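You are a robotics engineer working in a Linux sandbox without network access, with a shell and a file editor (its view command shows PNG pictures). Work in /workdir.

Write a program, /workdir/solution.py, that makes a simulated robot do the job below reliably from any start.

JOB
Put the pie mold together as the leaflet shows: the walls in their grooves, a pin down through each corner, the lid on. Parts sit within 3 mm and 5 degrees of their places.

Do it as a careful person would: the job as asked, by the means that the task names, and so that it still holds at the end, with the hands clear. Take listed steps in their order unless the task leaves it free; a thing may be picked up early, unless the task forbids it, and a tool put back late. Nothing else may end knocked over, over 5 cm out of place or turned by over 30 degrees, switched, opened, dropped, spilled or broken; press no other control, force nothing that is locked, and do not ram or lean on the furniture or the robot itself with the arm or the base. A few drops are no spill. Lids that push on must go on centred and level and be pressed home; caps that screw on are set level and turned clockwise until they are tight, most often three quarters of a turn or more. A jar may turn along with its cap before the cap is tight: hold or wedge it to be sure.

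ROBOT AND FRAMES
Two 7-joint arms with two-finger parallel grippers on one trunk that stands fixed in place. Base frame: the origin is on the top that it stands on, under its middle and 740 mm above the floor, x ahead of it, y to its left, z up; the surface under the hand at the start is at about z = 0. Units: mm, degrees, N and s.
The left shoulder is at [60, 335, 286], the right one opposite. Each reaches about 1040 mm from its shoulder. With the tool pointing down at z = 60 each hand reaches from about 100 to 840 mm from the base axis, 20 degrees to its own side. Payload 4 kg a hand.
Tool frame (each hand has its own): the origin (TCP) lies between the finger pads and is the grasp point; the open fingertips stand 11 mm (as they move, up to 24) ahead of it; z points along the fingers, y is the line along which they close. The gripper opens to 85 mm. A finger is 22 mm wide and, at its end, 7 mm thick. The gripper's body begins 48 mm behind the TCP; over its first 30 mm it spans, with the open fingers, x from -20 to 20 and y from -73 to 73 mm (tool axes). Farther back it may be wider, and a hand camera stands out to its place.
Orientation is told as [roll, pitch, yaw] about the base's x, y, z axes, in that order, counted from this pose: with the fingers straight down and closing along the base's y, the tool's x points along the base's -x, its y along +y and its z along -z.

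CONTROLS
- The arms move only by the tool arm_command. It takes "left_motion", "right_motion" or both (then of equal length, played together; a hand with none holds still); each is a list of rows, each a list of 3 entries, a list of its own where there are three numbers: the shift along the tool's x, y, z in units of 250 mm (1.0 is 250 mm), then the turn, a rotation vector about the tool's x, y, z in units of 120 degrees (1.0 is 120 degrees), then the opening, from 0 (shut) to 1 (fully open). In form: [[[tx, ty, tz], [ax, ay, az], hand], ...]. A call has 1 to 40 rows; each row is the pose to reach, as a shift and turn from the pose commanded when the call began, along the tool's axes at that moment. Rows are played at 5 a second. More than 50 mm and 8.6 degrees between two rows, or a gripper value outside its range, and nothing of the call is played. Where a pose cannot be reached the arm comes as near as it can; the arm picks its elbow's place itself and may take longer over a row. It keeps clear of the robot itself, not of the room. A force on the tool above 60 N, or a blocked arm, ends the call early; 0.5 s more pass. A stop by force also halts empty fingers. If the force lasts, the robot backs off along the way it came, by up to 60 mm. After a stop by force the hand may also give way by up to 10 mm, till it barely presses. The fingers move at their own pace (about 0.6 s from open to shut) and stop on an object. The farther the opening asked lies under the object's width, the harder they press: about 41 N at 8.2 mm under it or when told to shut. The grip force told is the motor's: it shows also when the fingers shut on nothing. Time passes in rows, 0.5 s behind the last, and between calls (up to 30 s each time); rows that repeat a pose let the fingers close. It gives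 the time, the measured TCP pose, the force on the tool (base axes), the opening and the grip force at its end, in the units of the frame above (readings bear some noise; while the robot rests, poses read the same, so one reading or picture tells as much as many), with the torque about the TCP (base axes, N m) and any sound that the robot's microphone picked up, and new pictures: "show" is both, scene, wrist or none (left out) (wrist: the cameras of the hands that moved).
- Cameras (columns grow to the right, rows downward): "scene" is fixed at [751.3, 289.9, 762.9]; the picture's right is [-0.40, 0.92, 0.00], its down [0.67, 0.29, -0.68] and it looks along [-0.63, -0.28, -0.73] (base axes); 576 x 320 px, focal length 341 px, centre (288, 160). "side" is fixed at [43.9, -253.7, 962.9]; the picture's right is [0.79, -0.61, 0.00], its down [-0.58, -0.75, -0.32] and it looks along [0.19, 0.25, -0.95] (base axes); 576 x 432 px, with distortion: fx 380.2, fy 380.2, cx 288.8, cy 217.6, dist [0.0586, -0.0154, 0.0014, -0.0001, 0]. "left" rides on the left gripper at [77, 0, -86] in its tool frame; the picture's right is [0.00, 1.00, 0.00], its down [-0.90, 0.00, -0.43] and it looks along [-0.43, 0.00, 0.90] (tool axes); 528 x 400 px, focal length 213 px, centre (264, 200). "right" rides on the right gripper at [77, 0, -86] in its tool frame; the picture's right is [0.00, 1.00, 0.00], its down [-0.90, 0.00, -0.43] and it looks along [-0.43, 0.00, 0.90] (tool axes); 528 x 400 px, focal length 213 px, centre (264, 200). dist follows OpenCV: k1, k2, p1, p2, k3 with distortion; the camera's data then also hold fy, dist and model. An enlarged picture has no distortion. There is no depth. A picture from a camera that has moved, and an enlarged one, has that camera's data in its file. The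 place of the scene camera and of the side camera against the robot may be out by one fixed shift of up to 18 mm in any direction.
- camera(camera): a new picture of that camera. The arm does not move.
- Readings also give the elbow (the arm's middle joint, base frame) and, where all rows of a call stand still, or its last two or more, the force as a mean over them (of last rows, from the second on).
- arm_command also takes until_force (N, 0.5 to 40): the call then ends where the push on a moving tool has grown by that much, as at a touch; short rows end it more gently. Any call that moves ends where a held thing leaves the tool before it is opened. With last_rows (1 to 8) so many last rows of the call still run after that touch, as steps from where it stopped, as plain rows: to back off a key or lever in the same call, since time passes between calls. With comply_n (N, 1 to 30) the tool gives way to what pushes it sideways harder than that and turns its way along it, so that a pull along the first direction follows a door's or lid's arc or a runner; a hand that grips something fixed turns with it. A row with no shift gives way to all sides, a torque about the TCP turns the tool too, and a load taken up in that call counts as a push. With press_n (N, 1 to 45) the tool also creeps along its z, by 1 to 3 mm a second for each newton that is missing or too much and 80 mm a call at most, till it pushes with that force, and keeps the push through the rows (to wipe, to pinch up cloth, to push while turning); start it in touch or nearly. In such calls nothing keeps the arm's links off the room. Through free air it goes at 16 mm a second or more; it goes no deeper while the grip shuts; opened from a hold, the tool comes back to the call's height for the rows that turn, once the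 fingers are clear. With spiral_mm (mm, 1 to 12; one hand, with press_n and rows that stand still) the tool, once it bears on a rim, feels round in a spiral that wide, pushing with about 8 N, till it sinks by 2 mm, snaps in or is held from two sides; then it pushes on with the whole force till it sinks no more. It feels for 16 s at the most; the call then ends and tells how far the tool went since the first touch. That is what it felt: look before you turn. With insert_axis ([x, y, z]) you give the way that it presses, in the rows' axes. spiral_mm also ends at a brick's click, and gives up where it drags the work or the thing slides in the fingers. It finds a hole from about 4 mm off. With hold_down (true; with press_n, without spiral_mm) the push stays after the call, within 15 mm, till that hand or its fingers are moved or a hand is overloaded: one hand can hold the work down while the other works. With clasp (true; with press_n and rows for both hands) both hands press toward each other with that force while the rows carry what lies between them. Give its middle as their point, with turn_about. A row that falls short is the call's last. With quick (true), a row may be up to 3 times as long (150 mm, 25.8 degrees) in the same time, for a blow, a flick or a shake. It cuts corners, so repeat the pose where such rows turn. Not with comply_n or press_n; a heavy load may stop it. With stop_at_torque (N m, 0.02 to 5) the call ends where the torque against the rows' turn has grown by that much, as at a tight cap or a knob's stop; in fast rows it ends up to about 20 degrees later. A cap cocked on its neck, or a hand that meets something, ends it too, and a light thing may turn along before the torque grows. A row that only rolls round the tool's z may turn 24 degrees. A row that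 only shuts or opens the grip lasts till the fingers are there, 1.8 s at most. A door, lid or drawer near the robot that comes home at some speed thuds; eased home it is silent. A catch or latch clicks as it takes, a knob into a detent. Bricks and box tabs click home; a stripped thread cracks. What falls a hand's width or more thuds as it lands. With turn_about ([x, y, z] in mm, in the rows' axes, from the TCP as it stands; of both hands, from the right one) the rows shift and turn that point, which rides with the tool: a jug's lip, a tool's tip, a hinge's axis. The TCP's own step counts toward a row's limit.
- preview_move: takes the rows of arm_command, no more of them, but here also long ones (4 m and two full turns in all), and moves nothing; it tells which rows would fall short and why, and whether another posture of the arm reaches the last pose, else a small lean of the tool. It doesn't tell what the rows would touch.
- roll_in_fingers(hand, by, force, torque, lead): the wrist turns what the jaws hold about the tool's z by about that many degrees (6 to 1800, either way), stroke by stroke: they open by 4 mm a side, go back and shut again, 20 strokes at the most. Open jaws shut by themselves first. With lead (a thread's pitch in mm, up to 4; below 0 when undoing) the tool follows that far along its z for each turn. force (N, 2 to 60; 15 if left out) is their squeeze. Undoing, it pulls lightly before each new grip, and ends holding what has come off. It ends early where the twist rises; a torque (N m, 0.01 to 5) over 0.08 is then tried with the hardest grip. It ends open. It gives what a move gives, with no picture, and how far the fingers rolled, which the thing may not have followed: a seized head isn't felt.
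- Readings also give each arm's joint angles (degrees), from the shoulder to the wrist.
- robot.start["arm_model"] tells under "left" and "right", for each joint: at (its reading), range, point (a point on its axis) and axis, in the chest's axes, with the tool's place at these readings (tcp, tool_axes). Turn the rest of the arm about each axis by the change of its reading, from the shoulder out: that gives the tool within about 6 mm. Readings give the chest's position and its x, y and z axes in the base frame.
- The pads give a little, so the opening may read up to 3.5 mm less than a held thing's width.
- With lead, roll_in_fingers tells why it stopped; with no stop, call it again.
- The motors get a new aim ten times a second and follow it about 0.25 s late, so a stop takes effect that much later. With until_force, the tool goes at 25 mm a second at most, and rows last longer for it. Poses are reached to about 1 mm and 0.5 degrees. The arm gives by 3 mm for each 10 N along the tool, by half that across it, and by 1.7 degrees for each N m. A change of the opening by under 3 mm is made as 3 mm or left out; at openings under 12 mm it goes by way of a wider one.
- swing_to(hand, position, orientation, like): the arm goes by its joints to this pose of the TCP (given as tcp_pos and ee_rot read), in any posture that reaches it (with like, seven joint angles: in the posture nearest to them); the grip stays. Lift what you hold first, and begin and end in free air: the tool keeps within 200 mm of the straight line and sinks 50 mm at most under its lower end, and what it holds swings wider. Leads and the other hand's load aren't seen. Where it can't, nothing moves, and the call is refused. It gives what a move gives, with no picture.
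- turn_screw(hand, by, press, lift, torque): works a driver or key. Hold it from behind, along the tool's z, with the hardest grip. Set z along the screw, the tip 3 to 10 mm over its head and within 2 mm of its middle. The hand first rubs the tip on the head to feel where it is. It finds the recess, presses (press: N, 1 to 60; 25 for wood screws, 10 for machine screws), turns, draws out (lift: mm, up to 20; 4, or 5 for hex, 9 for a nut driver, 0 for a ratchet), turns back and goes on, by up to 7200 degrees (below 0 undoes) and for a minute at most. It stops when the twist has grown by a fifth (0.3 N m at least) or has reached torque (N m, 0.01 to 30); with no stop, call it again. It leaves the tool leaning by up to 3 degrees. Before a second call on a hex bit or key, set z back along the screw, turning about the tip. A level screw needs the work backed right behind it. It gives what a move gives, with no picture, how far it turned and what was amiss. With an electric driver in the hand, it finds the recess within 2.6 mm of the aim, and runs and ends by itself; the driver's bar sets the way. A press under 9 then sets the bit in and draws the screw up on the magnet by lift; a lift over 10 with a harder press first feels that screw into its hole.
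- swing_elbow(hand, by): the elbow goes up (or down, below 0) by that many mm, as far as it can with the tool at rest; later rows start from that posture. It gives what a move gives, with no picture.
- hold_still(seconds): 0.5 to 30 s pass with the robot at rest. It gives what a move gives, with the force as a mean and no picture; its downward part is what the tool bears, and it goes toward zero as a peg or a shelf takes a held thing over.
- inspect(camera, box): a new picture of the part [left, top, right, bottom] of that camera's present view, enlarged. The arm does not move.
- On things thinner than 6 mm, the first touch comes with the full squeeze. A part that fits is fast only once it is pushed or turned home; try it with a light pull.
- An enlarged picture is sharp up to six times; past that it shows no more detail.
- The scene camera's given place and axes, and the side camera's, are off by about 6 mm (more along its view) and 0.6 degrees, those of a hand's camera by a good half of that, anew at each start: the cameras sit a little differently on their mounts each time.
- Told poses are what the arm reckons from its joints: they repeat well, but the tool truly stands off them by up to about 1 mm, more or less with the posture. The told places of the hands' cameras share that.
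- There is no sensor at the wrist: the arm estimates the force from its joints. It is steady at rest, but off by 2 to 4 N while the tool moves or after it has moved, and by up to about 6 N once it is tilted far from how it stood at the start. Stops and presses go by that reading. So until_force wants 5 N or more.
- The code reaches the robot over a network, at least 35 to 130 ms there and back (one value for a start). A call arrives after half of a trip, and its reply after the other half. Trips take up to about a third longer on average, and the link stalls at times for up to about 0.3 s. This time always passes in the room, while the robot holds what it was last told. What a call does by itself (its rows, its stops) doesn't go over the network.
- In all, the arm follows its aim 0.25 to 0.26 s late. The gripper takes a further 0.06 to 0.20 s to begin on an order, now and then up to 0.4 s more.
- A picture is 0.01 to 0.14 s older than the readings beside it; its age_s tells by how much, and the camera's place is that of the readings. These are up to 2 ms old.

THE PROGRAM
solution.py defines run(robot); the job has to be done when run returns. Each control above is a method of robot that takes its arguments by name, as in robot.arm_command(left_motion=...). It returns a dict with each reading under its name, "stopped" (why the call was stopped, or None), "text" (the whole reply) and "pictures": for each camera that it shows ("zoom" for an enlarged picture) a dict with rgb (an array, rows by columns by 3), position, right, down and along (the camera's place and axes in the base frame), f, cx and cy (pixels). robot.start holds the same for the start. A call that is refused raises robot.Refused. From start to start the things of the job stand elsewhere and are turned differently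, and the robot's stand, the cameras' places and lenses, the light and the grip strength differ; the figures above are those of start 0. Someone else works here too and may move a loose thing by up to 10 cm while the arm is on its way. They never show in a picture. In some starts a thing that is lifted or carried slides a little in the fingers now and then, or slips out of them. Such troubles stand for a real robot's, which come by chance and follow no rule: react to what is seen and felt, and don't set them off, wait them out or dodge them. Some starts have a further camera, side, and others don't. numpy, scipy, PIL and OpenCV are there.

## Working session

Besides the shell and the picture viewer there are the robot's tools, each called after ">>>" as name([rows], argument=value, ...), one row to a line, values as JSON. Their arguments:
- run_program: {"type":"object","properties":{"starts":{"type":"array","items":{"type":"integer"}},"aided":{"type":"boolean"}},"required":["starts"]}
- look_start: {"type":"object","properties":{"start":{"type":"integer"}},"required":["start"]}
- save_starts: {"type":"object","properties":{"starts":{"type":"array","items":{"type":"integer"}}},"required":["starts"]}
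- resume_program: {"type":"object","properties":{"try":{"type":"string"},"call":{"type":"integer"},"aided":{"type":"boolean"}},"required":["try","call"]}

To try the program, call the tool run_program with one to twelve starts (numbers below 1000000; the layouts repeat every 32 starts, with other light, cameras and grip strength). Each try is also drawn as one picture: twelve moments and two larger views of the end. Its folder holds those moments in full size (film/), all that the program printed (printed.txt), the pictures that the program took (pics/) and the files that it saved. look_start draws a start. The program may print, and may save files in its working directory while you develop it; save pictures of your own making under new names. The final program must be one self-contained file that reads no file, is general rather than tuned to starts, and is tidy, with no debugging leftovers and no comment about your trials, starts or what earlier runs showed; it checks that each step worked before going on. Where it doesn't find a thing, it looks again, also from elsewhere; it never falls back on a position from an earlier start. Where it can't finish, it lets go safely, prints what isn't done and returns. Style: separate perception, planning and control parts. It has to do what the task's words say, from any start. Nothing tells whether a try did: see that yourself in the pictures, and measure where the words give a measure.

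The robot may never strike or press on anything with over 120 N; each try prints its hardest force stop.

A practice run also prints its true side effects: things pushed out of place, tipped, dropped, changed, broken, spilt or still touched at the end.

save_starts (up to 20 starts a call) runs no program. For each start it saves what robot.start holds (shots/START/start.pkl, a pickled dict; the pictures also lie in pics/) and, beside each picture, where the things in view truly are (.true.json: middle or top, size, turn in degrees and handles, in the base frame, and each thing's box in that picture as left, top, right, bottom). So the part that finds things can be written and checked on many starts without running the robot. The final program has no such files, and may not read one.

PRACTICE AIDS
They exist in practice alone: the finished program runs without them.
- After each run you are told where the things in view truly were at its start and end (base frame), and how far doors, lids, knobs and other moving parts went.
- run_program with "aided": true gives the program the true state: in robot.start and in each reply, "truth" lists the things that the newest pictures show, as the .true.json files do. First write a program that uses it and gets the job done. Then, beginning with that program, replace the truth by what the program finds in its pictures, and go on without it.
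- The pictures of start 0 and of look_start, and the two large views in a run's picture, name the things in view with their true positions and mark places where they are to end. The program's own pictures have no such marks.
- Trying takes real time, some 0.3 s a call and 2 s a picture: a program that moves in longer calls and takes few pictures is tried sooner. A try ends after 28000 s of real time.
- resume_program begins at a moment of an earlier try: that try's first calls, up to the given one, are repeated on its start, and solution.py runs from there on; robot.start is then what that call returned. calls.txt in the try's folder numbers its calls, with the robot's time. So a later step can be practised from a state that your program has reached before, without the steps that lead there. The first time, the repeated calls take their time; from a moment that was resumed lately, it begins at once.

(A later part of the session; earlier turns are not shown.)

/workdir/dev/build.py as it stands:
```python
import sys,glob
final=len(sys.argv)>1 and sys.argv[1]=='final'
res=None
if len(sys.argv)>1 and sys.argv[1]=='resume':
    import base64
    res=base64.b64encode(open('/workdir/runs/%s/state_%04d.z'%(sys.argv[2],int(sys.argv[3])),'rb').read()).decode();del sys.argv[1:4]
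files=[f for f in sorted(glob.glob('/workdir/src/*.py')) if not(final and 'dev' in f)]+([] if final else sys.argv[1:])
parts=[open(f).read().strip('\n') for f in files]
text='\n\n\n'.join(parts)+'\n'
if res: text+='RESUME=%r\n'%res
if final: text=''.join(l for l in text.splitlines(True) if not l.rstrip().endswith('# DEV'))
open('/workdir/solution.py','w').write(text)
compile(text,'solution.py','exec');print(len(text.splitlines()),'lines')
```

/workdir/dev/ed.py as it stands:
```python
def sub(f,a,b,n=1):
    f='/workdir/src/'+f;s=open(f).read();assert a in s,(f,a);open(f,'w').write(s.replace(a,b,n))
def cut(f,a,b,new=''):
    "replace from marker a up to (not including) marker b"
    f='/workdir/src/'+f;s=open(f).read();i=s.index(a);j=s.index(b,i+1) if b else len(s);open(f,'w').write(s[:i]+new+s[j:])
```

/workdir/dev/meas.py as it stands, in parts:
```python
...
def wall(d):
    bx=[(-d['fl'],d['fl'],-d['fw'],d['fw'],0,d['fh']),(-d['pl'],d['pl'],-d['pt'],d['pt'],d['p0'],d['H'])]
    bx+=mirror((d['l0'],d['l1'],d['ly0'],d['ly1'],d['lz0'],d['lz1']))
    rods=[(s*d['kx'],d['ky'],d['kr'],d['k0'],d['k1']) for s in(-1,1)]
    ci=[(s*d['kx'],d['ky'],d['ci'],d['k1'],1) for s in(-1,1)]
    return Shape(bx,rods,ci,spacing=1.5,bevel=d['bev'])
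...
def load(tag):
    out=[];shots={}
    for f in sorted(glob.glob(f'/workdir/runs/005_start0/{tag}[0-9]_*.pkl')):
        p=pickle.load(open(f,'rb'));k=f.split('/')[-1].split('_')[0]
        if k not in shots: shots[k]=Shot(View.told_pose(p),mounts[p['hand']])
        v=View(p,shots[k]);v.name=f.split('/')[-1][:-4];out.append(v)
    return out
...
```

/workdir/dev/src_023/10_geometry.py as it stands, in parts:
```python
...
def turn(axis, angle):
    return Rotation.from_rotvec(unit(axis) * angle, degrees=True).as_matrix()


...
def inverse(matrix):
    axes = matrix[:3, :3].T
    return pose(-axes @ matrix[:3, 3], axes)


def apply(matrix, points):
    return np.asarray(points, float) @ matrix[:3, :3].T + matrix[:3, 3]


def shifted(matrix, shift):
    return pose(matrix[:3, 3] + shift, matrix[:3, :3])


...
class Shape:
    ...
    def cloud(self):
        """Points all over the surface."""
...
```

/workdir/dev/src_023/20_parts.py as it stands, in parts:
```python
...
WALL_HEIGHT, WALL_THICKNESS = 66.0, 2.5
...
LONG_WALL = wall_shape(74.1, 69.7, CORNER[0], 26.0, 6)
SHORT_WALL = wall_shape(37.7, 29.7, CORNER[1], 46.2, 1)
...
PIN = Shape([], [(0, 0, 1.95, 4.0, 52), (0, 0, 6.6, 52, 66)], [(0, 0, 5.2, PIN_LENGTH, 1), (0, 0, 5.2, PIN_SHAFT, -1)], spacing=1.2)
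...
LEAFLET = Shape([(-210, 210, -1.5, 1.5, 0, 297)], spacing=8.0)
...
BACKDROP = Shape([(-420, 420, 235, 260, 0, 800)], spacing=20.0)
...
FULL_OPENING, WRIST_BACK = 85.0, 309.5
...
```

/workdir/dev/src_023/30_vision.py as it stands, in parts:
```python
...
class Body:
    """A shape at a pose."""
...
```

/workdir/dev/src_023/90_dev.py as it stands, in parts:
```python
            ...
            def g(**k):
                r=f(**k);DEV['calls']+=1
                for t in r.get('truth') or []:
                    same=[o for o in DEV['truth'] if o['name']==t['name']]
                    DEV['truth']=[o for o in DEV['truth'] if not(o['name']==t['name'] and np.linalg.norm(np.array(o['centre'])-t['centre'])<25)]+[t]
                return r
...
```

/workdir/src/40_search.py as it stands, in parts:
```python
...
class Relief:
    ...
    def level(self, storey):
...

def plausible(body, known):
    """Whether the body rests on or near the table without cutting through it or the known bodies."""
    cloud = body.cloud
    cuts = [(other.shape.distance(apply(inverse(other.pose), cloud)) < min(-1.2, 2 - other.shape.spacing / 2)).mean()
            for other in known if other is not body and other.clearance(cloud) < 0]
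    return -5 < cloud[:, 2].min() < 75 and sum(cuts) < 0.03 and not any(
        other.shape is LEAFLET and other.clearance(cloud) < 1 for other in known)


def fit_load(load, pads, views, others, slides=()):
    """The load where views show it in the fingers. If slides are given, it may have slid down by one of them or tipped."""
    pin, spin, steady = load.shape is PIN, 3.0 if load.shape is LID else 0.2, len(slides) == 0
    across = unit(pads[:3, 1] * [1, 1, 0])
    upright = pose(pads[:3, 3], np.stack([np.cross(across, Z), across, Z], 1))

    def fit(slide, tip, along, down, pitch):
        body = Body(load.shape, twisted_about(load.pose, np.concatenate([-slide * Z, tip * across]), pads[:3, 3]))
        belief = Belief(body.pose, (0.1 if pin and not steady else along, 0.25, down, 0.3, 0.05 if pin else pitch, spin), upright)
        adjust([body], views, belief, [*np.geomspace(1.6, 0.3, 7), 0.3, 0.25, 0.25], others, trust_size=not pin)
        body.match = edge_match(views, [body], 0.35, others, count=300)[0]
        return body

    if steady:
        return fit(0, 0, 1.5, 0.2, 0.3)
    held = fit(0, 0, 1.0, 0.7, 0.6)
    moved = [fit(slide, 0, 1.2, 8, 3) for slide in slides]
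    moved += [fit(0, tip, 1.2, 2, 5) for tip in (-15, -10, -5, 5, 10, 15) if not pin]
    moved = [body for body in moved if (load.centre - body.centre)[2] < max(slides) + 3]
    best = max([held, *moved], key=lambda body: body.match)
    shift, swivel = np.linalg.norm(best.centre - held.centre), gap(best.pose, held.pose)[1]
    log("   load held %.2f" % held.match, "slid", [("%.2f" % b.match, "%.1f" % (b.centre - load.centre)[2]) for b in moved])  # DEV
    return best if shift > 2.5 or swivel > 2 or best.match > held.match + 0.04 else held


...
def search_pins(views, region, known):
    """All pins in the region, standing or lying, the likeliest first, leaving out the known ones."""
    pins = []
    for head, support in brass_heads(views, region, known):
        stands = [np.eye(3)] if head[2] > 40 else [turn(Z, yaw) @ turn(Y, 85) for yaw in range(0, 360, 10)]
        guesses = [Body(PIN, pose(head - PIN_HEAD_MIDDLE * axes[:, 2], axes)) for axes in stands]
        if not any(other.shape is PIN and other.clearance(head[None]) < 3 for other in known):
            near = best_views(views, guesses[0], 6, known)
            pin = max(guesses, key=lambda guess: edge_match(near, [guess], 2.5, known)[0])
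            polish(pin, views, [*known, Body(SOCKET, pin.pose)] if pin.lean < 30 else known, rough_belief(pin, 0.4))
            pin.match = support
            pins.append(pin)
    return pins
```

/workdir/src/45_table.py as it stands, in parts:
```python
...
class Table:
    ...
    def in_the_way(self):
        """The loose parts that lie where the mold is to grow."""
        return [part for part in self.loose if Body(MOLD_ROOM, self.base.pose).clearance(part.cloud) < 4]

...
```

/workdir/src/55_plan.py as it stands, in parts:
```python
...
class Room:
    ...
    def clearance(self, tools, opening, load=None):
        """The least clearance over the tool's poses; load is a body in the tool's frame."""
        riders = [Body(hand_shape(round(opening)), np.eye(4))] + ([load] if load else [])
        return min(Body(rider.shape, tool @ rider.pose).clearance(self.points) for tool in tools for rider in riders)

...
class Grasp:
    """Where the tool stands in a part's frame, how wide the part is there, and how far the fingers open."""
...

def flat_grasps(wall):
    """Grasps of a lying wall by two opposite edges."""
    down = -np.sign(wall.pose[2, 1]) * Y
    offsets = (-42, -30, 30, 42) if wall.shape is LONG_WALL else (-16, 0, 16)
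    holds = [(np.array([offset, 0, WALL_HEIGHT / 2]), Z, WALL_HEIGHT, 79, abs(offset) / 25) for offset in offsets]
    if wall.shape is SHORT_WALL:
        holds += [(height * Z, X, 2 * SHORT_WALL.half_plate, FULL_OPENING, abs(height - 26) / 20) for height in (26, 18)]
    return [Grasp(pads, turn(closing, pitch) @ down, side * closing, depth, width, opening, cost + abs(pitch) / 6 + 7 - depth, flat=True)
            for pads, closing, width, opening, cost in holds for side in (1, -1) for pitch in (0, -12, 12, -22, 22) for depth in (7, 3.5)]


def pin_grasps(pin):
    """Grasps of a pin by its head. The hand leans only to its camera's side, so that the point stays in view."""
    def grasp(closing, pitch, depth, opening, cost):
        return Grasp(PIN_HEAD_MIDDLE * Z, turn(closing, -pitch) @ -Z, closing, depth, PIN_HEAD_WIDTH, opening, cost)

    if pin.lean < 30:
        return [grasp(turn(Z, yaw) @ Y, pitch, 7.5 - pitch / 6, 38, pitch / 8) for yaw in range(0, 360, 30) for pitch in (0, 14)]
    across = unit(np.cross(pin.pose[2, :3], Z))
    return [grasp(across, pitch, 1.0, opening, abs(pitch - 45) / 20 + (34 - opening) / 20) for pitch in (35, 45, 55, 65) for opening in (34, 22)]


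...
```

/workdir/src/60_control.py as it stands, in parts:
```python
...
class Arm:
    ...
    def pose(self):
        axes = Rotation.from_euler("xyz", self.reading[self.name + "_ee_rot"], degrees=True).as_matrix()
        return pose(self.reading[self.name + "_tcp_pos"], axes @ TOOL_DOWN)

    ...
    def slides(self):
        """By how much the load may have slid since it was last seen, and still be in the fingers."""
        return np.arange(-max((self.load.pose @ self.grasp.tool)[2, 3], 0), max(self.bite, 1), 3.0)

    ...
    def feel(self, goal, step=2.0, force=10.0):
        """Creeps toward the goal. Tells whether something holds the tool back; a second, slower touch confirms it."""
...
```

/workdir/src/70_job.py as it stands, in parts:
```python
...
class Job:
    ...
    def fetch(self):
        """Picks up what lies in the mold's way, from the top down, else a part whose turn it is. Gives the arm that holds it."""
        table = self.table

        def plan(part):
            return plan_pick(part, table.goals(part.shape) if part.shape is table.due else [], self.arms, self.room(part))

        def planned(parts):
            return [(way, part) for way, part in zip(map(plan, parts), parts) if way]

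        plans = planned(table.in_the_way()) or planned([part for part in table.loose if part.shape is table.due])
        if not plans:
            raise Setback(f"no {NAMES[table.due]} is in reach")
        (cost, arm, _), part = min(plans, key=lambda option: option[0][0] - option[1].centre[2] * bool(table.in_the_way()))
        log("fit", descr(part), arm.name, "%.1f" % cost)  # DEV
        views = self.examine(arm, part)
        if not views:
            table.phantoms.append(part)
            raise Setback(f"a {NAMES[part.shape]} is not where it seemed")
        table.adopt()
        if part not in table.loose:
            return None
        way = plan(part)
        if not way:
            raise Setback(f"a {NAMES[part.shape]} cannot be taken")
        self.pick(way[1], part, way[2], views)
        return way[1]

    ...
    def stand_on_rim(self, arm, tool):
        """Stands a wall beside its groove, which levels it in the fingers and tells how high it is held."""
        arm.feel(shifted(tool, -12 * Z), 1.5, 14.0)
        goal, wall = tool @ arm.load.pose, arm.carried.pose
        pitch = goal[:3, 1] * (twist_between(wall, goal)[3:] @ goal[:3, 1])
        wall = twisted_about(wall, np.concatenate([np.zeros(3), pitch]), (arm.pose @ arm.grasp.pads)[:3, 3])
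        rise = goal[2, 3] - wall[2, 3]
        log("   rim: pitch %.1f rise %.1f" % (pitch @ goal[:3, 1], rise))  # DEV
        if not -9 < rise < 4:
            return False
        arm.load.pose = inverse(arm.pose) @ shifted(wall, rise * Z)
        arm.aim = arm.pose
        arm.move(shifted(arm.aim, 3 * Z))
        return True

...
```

```bash
cd /workdir && W=200 dev/L 47 | grep -E "fit |final|grip|feel.*True|refresh" | head -60
```

```text
60 fit long 0.53 [245.3 362.6 41.2] yaw=0.4 lean=0.5 <[0.3 8.6 0.2] -180 t0> left 3.0
69 refresh long 0.63 [245.4 354.3 40.5] yaw=180.0 lean=0.1 <[0.4 0.3 -0.5] -0 t0>
73 final long 0.67 [245.5 354.4 40.4] yaw=180.0 lean=0.1 <[0.5 0.4 -0.6] -0 t0>
79 grip left 2.9 [-0.1 -2.6 1.3]
99 feel True [0.2 0.7 12.8] [3. -0.1 -1.2]
113 feel True [-0.2 -0.1 3.4] [1.6 -0.4 0.5]
126 fit long 0.48 [244.6 422. 36.8] yaw=179.9 lean=3.9 <[-0.4 3. -4.2] -0 t0> right 5.3
137 refresh long 0.64 [245.4 418.8 40.3] yaw=-179.8 lean=0.5 <[0.4 -0.2 -0.7] 0 t0>
141 final long 0.61 [245.5 418.6 40.4] yaw=-179.9 lean=0.4 <[0.5 -0.4 -0.6] 0 t0>
146 grip right 2.9 [-0.3 0.7 -1.]
166 feel True [-0.8 -0. 12.1] [0.9 -0.1 0.1]
194 fit short 0.57 [220.2 -242.5 33.8] yaw=-153.5 lean=0.3 <[-0.8 -0.5 0.8] 1 t0> left 2.9
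205 refresh short 0.70 [220.9 -242.5 33.1] yaw=-153.5 lean=0.5 <[-0.1 -0.5 0.1] 0 t0>
210 final short 0.71 [221.1 -242.7 33.] yaw=-153.4 lean=0.2 <[0.1 -0.7 0.] 1 t0>
218 grip left 2.9 [1.2 2.6 0.4]
262 feel True [0.2 -0.6 12.] [0.6 -1.8 2.8]
276 feel True [0.1 0. 4.5] [2.5 1.6 0.4]
279 feel True [-0. 0.2 4.4] [-0.9 -0.2 1.2]
292 fit short 0.55 [74.6 -238.6 34.] yaw=-155.9 lean=0.7 <[-0.4 -0.6 1.] 0 t0> left 23.2
301 refresh short 0.72 [75. -238.9 32.9] yaw=-155.6 lean=0.3 <[0. -0.9 -0.1] 0 t0>
306 final short 0.73 [75.2 -239. 32.8] yaw=-155.8 lean=0.3 <[0.2 -1. -0.2] 0 t0>
313 grip left 2.9 [0.7 -2. 1.9]
323 feel True [0.2 -0.3 7.3] [1.1 -1.1 0.5]
326 fit short 0.00 [310.2 189.8 35.3] yaw=90.0 lean=0.1 <[0.2 0.8 2.3] 0 t0> right 3.2
337 refresh short 0.74 [310.3 188.1 32.9] yaw=90.1 lean=0.4 <[0.3 -0.9 -0.1] 0 t0>
341 final short 0.74 [310.2 188.1 32.9] yaw=90.0 lean=0.3 <[0.2 -0.9 -0.1] 0 t0>
348 grip right 2.9 [0.4 1.1 0.5]
392 feel True [0.1 0.5 12.2] [1. 0.1 -0.1]
419 fit pin 0.48 [169.2 -29.1 49.2] yaw=-0.0 lean=10.1 <[8.2 -0.1 7.2] 0 t2> right 4.8
428 refresh pin 1.00 [160.2 -29.7 41.7] yaw=-0.4 lean=3.0 <[-0.8 -0.7 -0.3] 0 t2>
433 final pin 0.68 [160.5 -29.6 41.9] yaw=-0.6 lean=2.6 <[-0.5 -0.6 -0.1] 0 t2>
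439 grip right 13.7 [0.3 0.4 0.2]
476 fit pin 0.63 [225. -29.8 42.2] yaw=-0.2 lean=3.5 <[-1. -0.8 0.2] 0 t2> right 4.9
485 refresh pin 0.88 [225.5 -29.2 41.9] yaw=-0.9 lean=2.8 <[-0.5 -0.2 -0.1] 0 t2>
490 final pin 0.83 [225.7 -29.2 41.9] yaw=-0.6 lean=2.6 <[-0.3 -0.2 -0.1] 0 t2>
498 grip right 13.7 [1.4 0.1 -0.5]
534 fit pin 0.79 [241.2 291.6 42.] yaw=-0.4 lean=0.6 <[1.2 -10.4 -0.] 0 t5> right 5.1
542 refresh pin 1.00 [239.7 302.1 41.4] yaw=1.3 lean=4.6 <[-0.3 0.1 -0.6] 0 t5>
547 final pin 0.85 [239.8 301.9 41.8] yaw=1.5 lean=4.9 <[-0.2 -0.1 -0.2] 0 t5>
555 grip right 13.7 [-0.8 0.3 -0.7]
590 fit pin 0.61 [176.6 290.7 42.] yaw=-0.1 lean=1.1 <[2.6 -11.3 0.] 0 t5> right 6.0
598 refresh pin 1.00 [174.4 302.2 41.3] yaw=0.6 lean=4.6 <[0.4 0.2 -0.7] 0 t5>
603 final pin 0.85 [174.5 302.1 41.8] yaw=0.5 lean=4.6 <[0.5 0.1 -0.2] 0 t5>
610 grip right 13.7 [0.8 -0.2 -1.]
647 fit lid 0.73 [306.3 -105.5 24.3] yaw=90.0 lean=0.6 <[-0.7 -0.5 0.3] -0 t0> right 1.7
656 refresh lid 0.78 [307. -105.9 23.6] yaw=90.0 lean=0.3 <[-0. -0.9 -0.4] 0 t0>
661 final lid 0.80 [306.8 -105.9 23.6] yaw=90.0 lean=0.1 <[-0.2 -0.9 -0.4] -0 t0>
666 grip right 24.1 [0.3 0.4 0.9]
```

```bash
cd /workdir && python - <<'E'
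import pickle,glob
last=None
for f in sorted(glob.glob('runs/024_start47/0*.pkl')):
    T=pickle.load(open(f,'rb'))['extra']['truth']
    s=sorted((t['name'][:8],tuple(t['centre'][:2]),t['tilt']) for t in T if t['centre'][1]>280 and t['centre'][0]<300 and ('pin' in t['name'] or 'board' in t['name']))
    if s!=last: print(f,s)
    last=s
E
grep -E "snap|travel|grip" runs/024_start47/log.txt | awk '$1>=120 && $1<=200' | cut -c1-120
```

```text
runs/024_start47/001_survey.pkl [('corner p', (176.0, 291.0), 2), ('corner p', (241.0, 291.0), 2), ('mold par', (245.0, 360.0), 0)]
runs/024_start47/010_sight.pkl [('corner p', (174.0, 303.0), 5), ('corner p', (240.0, 302.0), 5), ('mold par', (245.0, 371.0), 0)]
runs/024_start47/048_point.pkl [('corner p', (174.0, 302.0), 5), ('corner p', (240.0, 303.0), 5), ('corner p', (240.0, 303.0), 5), ('mold par', (245.0, 371.0), 0)]
runs/024_start47/054_point.pkl [('corner p', (174.0, 303.0), 5), ('corner p', (174.0, 303.0), 5), ('corner p', (240.0, 303.0), 5), ('corner p', (240.0, 303.0), 5), ('mold par', (245.0, 370.0), 0)]
 124  30   travel left 25 [201.  82. 177.] [ 28.  16. -24. 118.  -6.  56. -48.] 
 126  30    snap 7 inspect
 131  31   travel right 17 [209. 418. 149.] [ 72.  64. -23.  34.  19.  70.   6.] 
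 135  31   travel right 6 [312. 270. 149.] [ 51.  48. -26.  71.  17.  52.  14.] 
 137  32    snap 8 refresh
 139  32   travel right 14 [221. 400. 161.] [ 75.  62.  -3.  32.   0.  74. -76.] 
 141  32    snap 9 hover
 146  32   grip right 2.9 [-0.3  0.7 -1. ]
 149  32   travel right 18 [241. 114. 160.] [ 51.  34. -26.  92.  17.  58.  15.] 
 152  34    snap 10 sight
 160  36    snap 11 sight
 174  36    snap 12 sight
 187  37   travel right 7 [154. 102. 179.] [ 67.  37. -29.  86.  24.  76.  19.] 
 192  37   travel right 21 [220.  85. 179.] [ 55.  31.  -7.  92. -11.  65. -56.] 
 194  37    snap 13 inspect
 199  39   travel left 10 [ 214. -110.  150.] [ 48.  32. -19.  98.  -6.  50.  90.] 
```

```bash
cd /workdir && python - <<'E'
exec(open('/workdir/dev/ed.py').read())
P='55_plan.py'
cut(P,'def flat_grasps(wall):','def pin_grasps(','''def flat_grasps(wall):
    """Grasps of a lying wall by two opposite edges; where it slopes, the hand stays nearly level."""
    down = -np.sign(wall.pose[2, 1]) * Y
    slope = (90 - wall.lean) * np.sign(wall.pose[2, 1])
    levelled = turn(X, slope - np.clip(slope, -5, 5))
    offsets = (-42, -30, 30, 42) if wall.shape is LONG_WALL else (-16, 0, 16)
    holds = [(np.array([offset, 0, WALL_HEIGHT / 2]), levelled @ down, levelled @ Z, WALL_HEIGHT, 79, abs(offset) / 25) for offset in offsets]
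    if wall.shape is SHORT_WALL:
        holds += [(height * Z, down, X, 2 * SHORT_WALL.half_plate, FULL_OPENING, abs(height - 26) / 20) for height in (26, 18)]
    return [Grasp(pads, turn(closing, pitch) @ approach, side * closing, depth, width, opening, cost + abs(pitch) / 6 + 7 - depth, flat=True)
            for pads, approach, closing, width, opening, cost in holds
            for side, pitch, depth in itertools.product((1, -1), (0, -12, 12, -22, 22), (7, 3.5))]


''')
S='40_search.py'
sub(S,'moved = [fit(slide, 0, 1.2, 8, 3) for slide in slides]','moved = [fit(slide, 0, 1.2, 6, 0.7) for slide in slides]')
sub(S,'''    return -5 < cloud[:, 2].min() < 75 and sum(cuts) < 0.03 and not any(
        other.shape is LEAFLET and other.clearance(cloud) < 1 for other in known)
''','''    return -5 < cloud[:, 2].min() < 75 and sum(cuts) < 0.03 and before_leaflet(cloud, known)
''')
sub(S,'''def plausible(body, known):''','''def before_leaflet(points, known):
    """Whether the points are neither in the leaflet nor beyond it, where the table ends."""
    return all(other.clearance(points) >= 1 and apply(inverse(level(other.pose)), points)[:, 1].max() < BACKDROP.bounds[0, 1]
               for other in known if other.shape is LEAFLET)


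def plausible(body, known):''')
sub(S,'''        if not any(other.shape is PIN and other.clearance(head[None]) < 3 for other in known):''','''        if before_leaflet(head[None], known) and not any(other.shape is PIN and other.clearance(head[None]) < 3 for other in known):''')
J='70_job.py'
sub(J,'''        plans = planned(table.in_the_way()) or planned([part for part in table.loose if part.shape is table.due])
        if not plans:
''','''        due = [part for part in table.loose if part.shape is table.due]
        plans = planned(table.in_the_way()) or planned(due)
        if not plans:
            table.phantoms += due
''')
sub(J,'''        arm.feel(shifted(tool, -12 * Z), 1.5, 14.0)
''','''        slid = -arm.slides[0]
        arm.feel(shifted(tool, -(12 + slid) * Z), 1.5, 14.0)
''')
sub(J,'if not -9 < rise < 4:','if not -9 < rise < 4 + slid:')
E
python - <<'E'
exec(open('/workdir/dev/lib.py').read())
for ax in (turn(X,-80),turn(X,80),turn(X,100),turn(X,-100),turn(Z,40)@turn(X,-70)):
    w=Body(SHORT_WALL,pose((0,0,0),ax));g=flat_grasps(w)[0];t=w.pose@g.tool
    print(w.lean,t[:3,1],t[:3,2])
E
sed -n '/def fetch/,/def hand_over/p' src/70_job.py
```

```text
80.0 [0.   1.   0.09] [ 0.    0.09 -1.  ]
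80.0 [ 0.   -1.    0.09] [ 0.   -0.09 -1.  ]
100.0 [ 0.   -1.   -0.09] [ 0.    0.09 -1.  ]
100.0 [ 0.    1.   -0.09] [ 0.   -0.09 -1.  ]
70.0 [-0.64  0.76  0.09] [-0.06  0.07 -1.  ]
    def fetch(self):
        """Picks up what lies in the mold's way, from the top down, else a part whose turn it is. Gives the arm that holds it."""
        table = self.table

        def plan(part):
            return plan_pick(part, table.goals(part.shape) if part.shape is table.due else [], self.arms, self.room(part))

        def planned(parts):
            return [(way, part) for way, part in zip(map(plan, parts), parts) if way]

        due = [part for part in table.loose if part.shape is table.due]
        plans = planned(table.in_the_way()) or planned(due)
        if not plans:
            table.phantoms += due
            raise Setback(f"no {NAMES[table.due]} is in reach")
        (cost, arm, _), part = min(plans, key=lambda option: option[0][0] - option[1].centre[2] * bool(table.in_the_way()))
        log("fit", descr(part), arm.name, "%.1f" % cost)  # DEV
        views = self.examine(arm, part)
        if not views:
            table.phantoms.append(part)
            raise Setback(f"a {NAMES[part.shape]} is not where it seemed")
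        table.adopt()
        if part not in table.loose:
            return None
        way = plan(part)
        if not way:
            raise Setback(f"a {NAMES[part.shape]} cannot be taken")
        self.pick(way[1], part, way[2], views)
        return way[1]

    def hand_over(self, giver):
```

```bash
cd /workdir && python dev/build.py && python dev/lint.py; wc -l src/*.py; ls runs | tail -5
```

```text
2255 lines
undefined set()
unused ['run', 'persistent_id', 'persistent_load']
attrs {'__dict__', 'CELL', 'STOREY'}
    10 src/00_head.py
   209 src/10_geometry.py
   125 src/20_parts.py
   223 src/30_vision.py
   364 src/40_search.py
   168 src/45_table.py
    64 src/50_arm.py
   289 src/55_plan.py
   273 src/60_control.py
   432 src/70_job.py
    80 src/90_dev.py
  2237 total
024_start49
024_start50
024_start52
024_start53
024_start56
```

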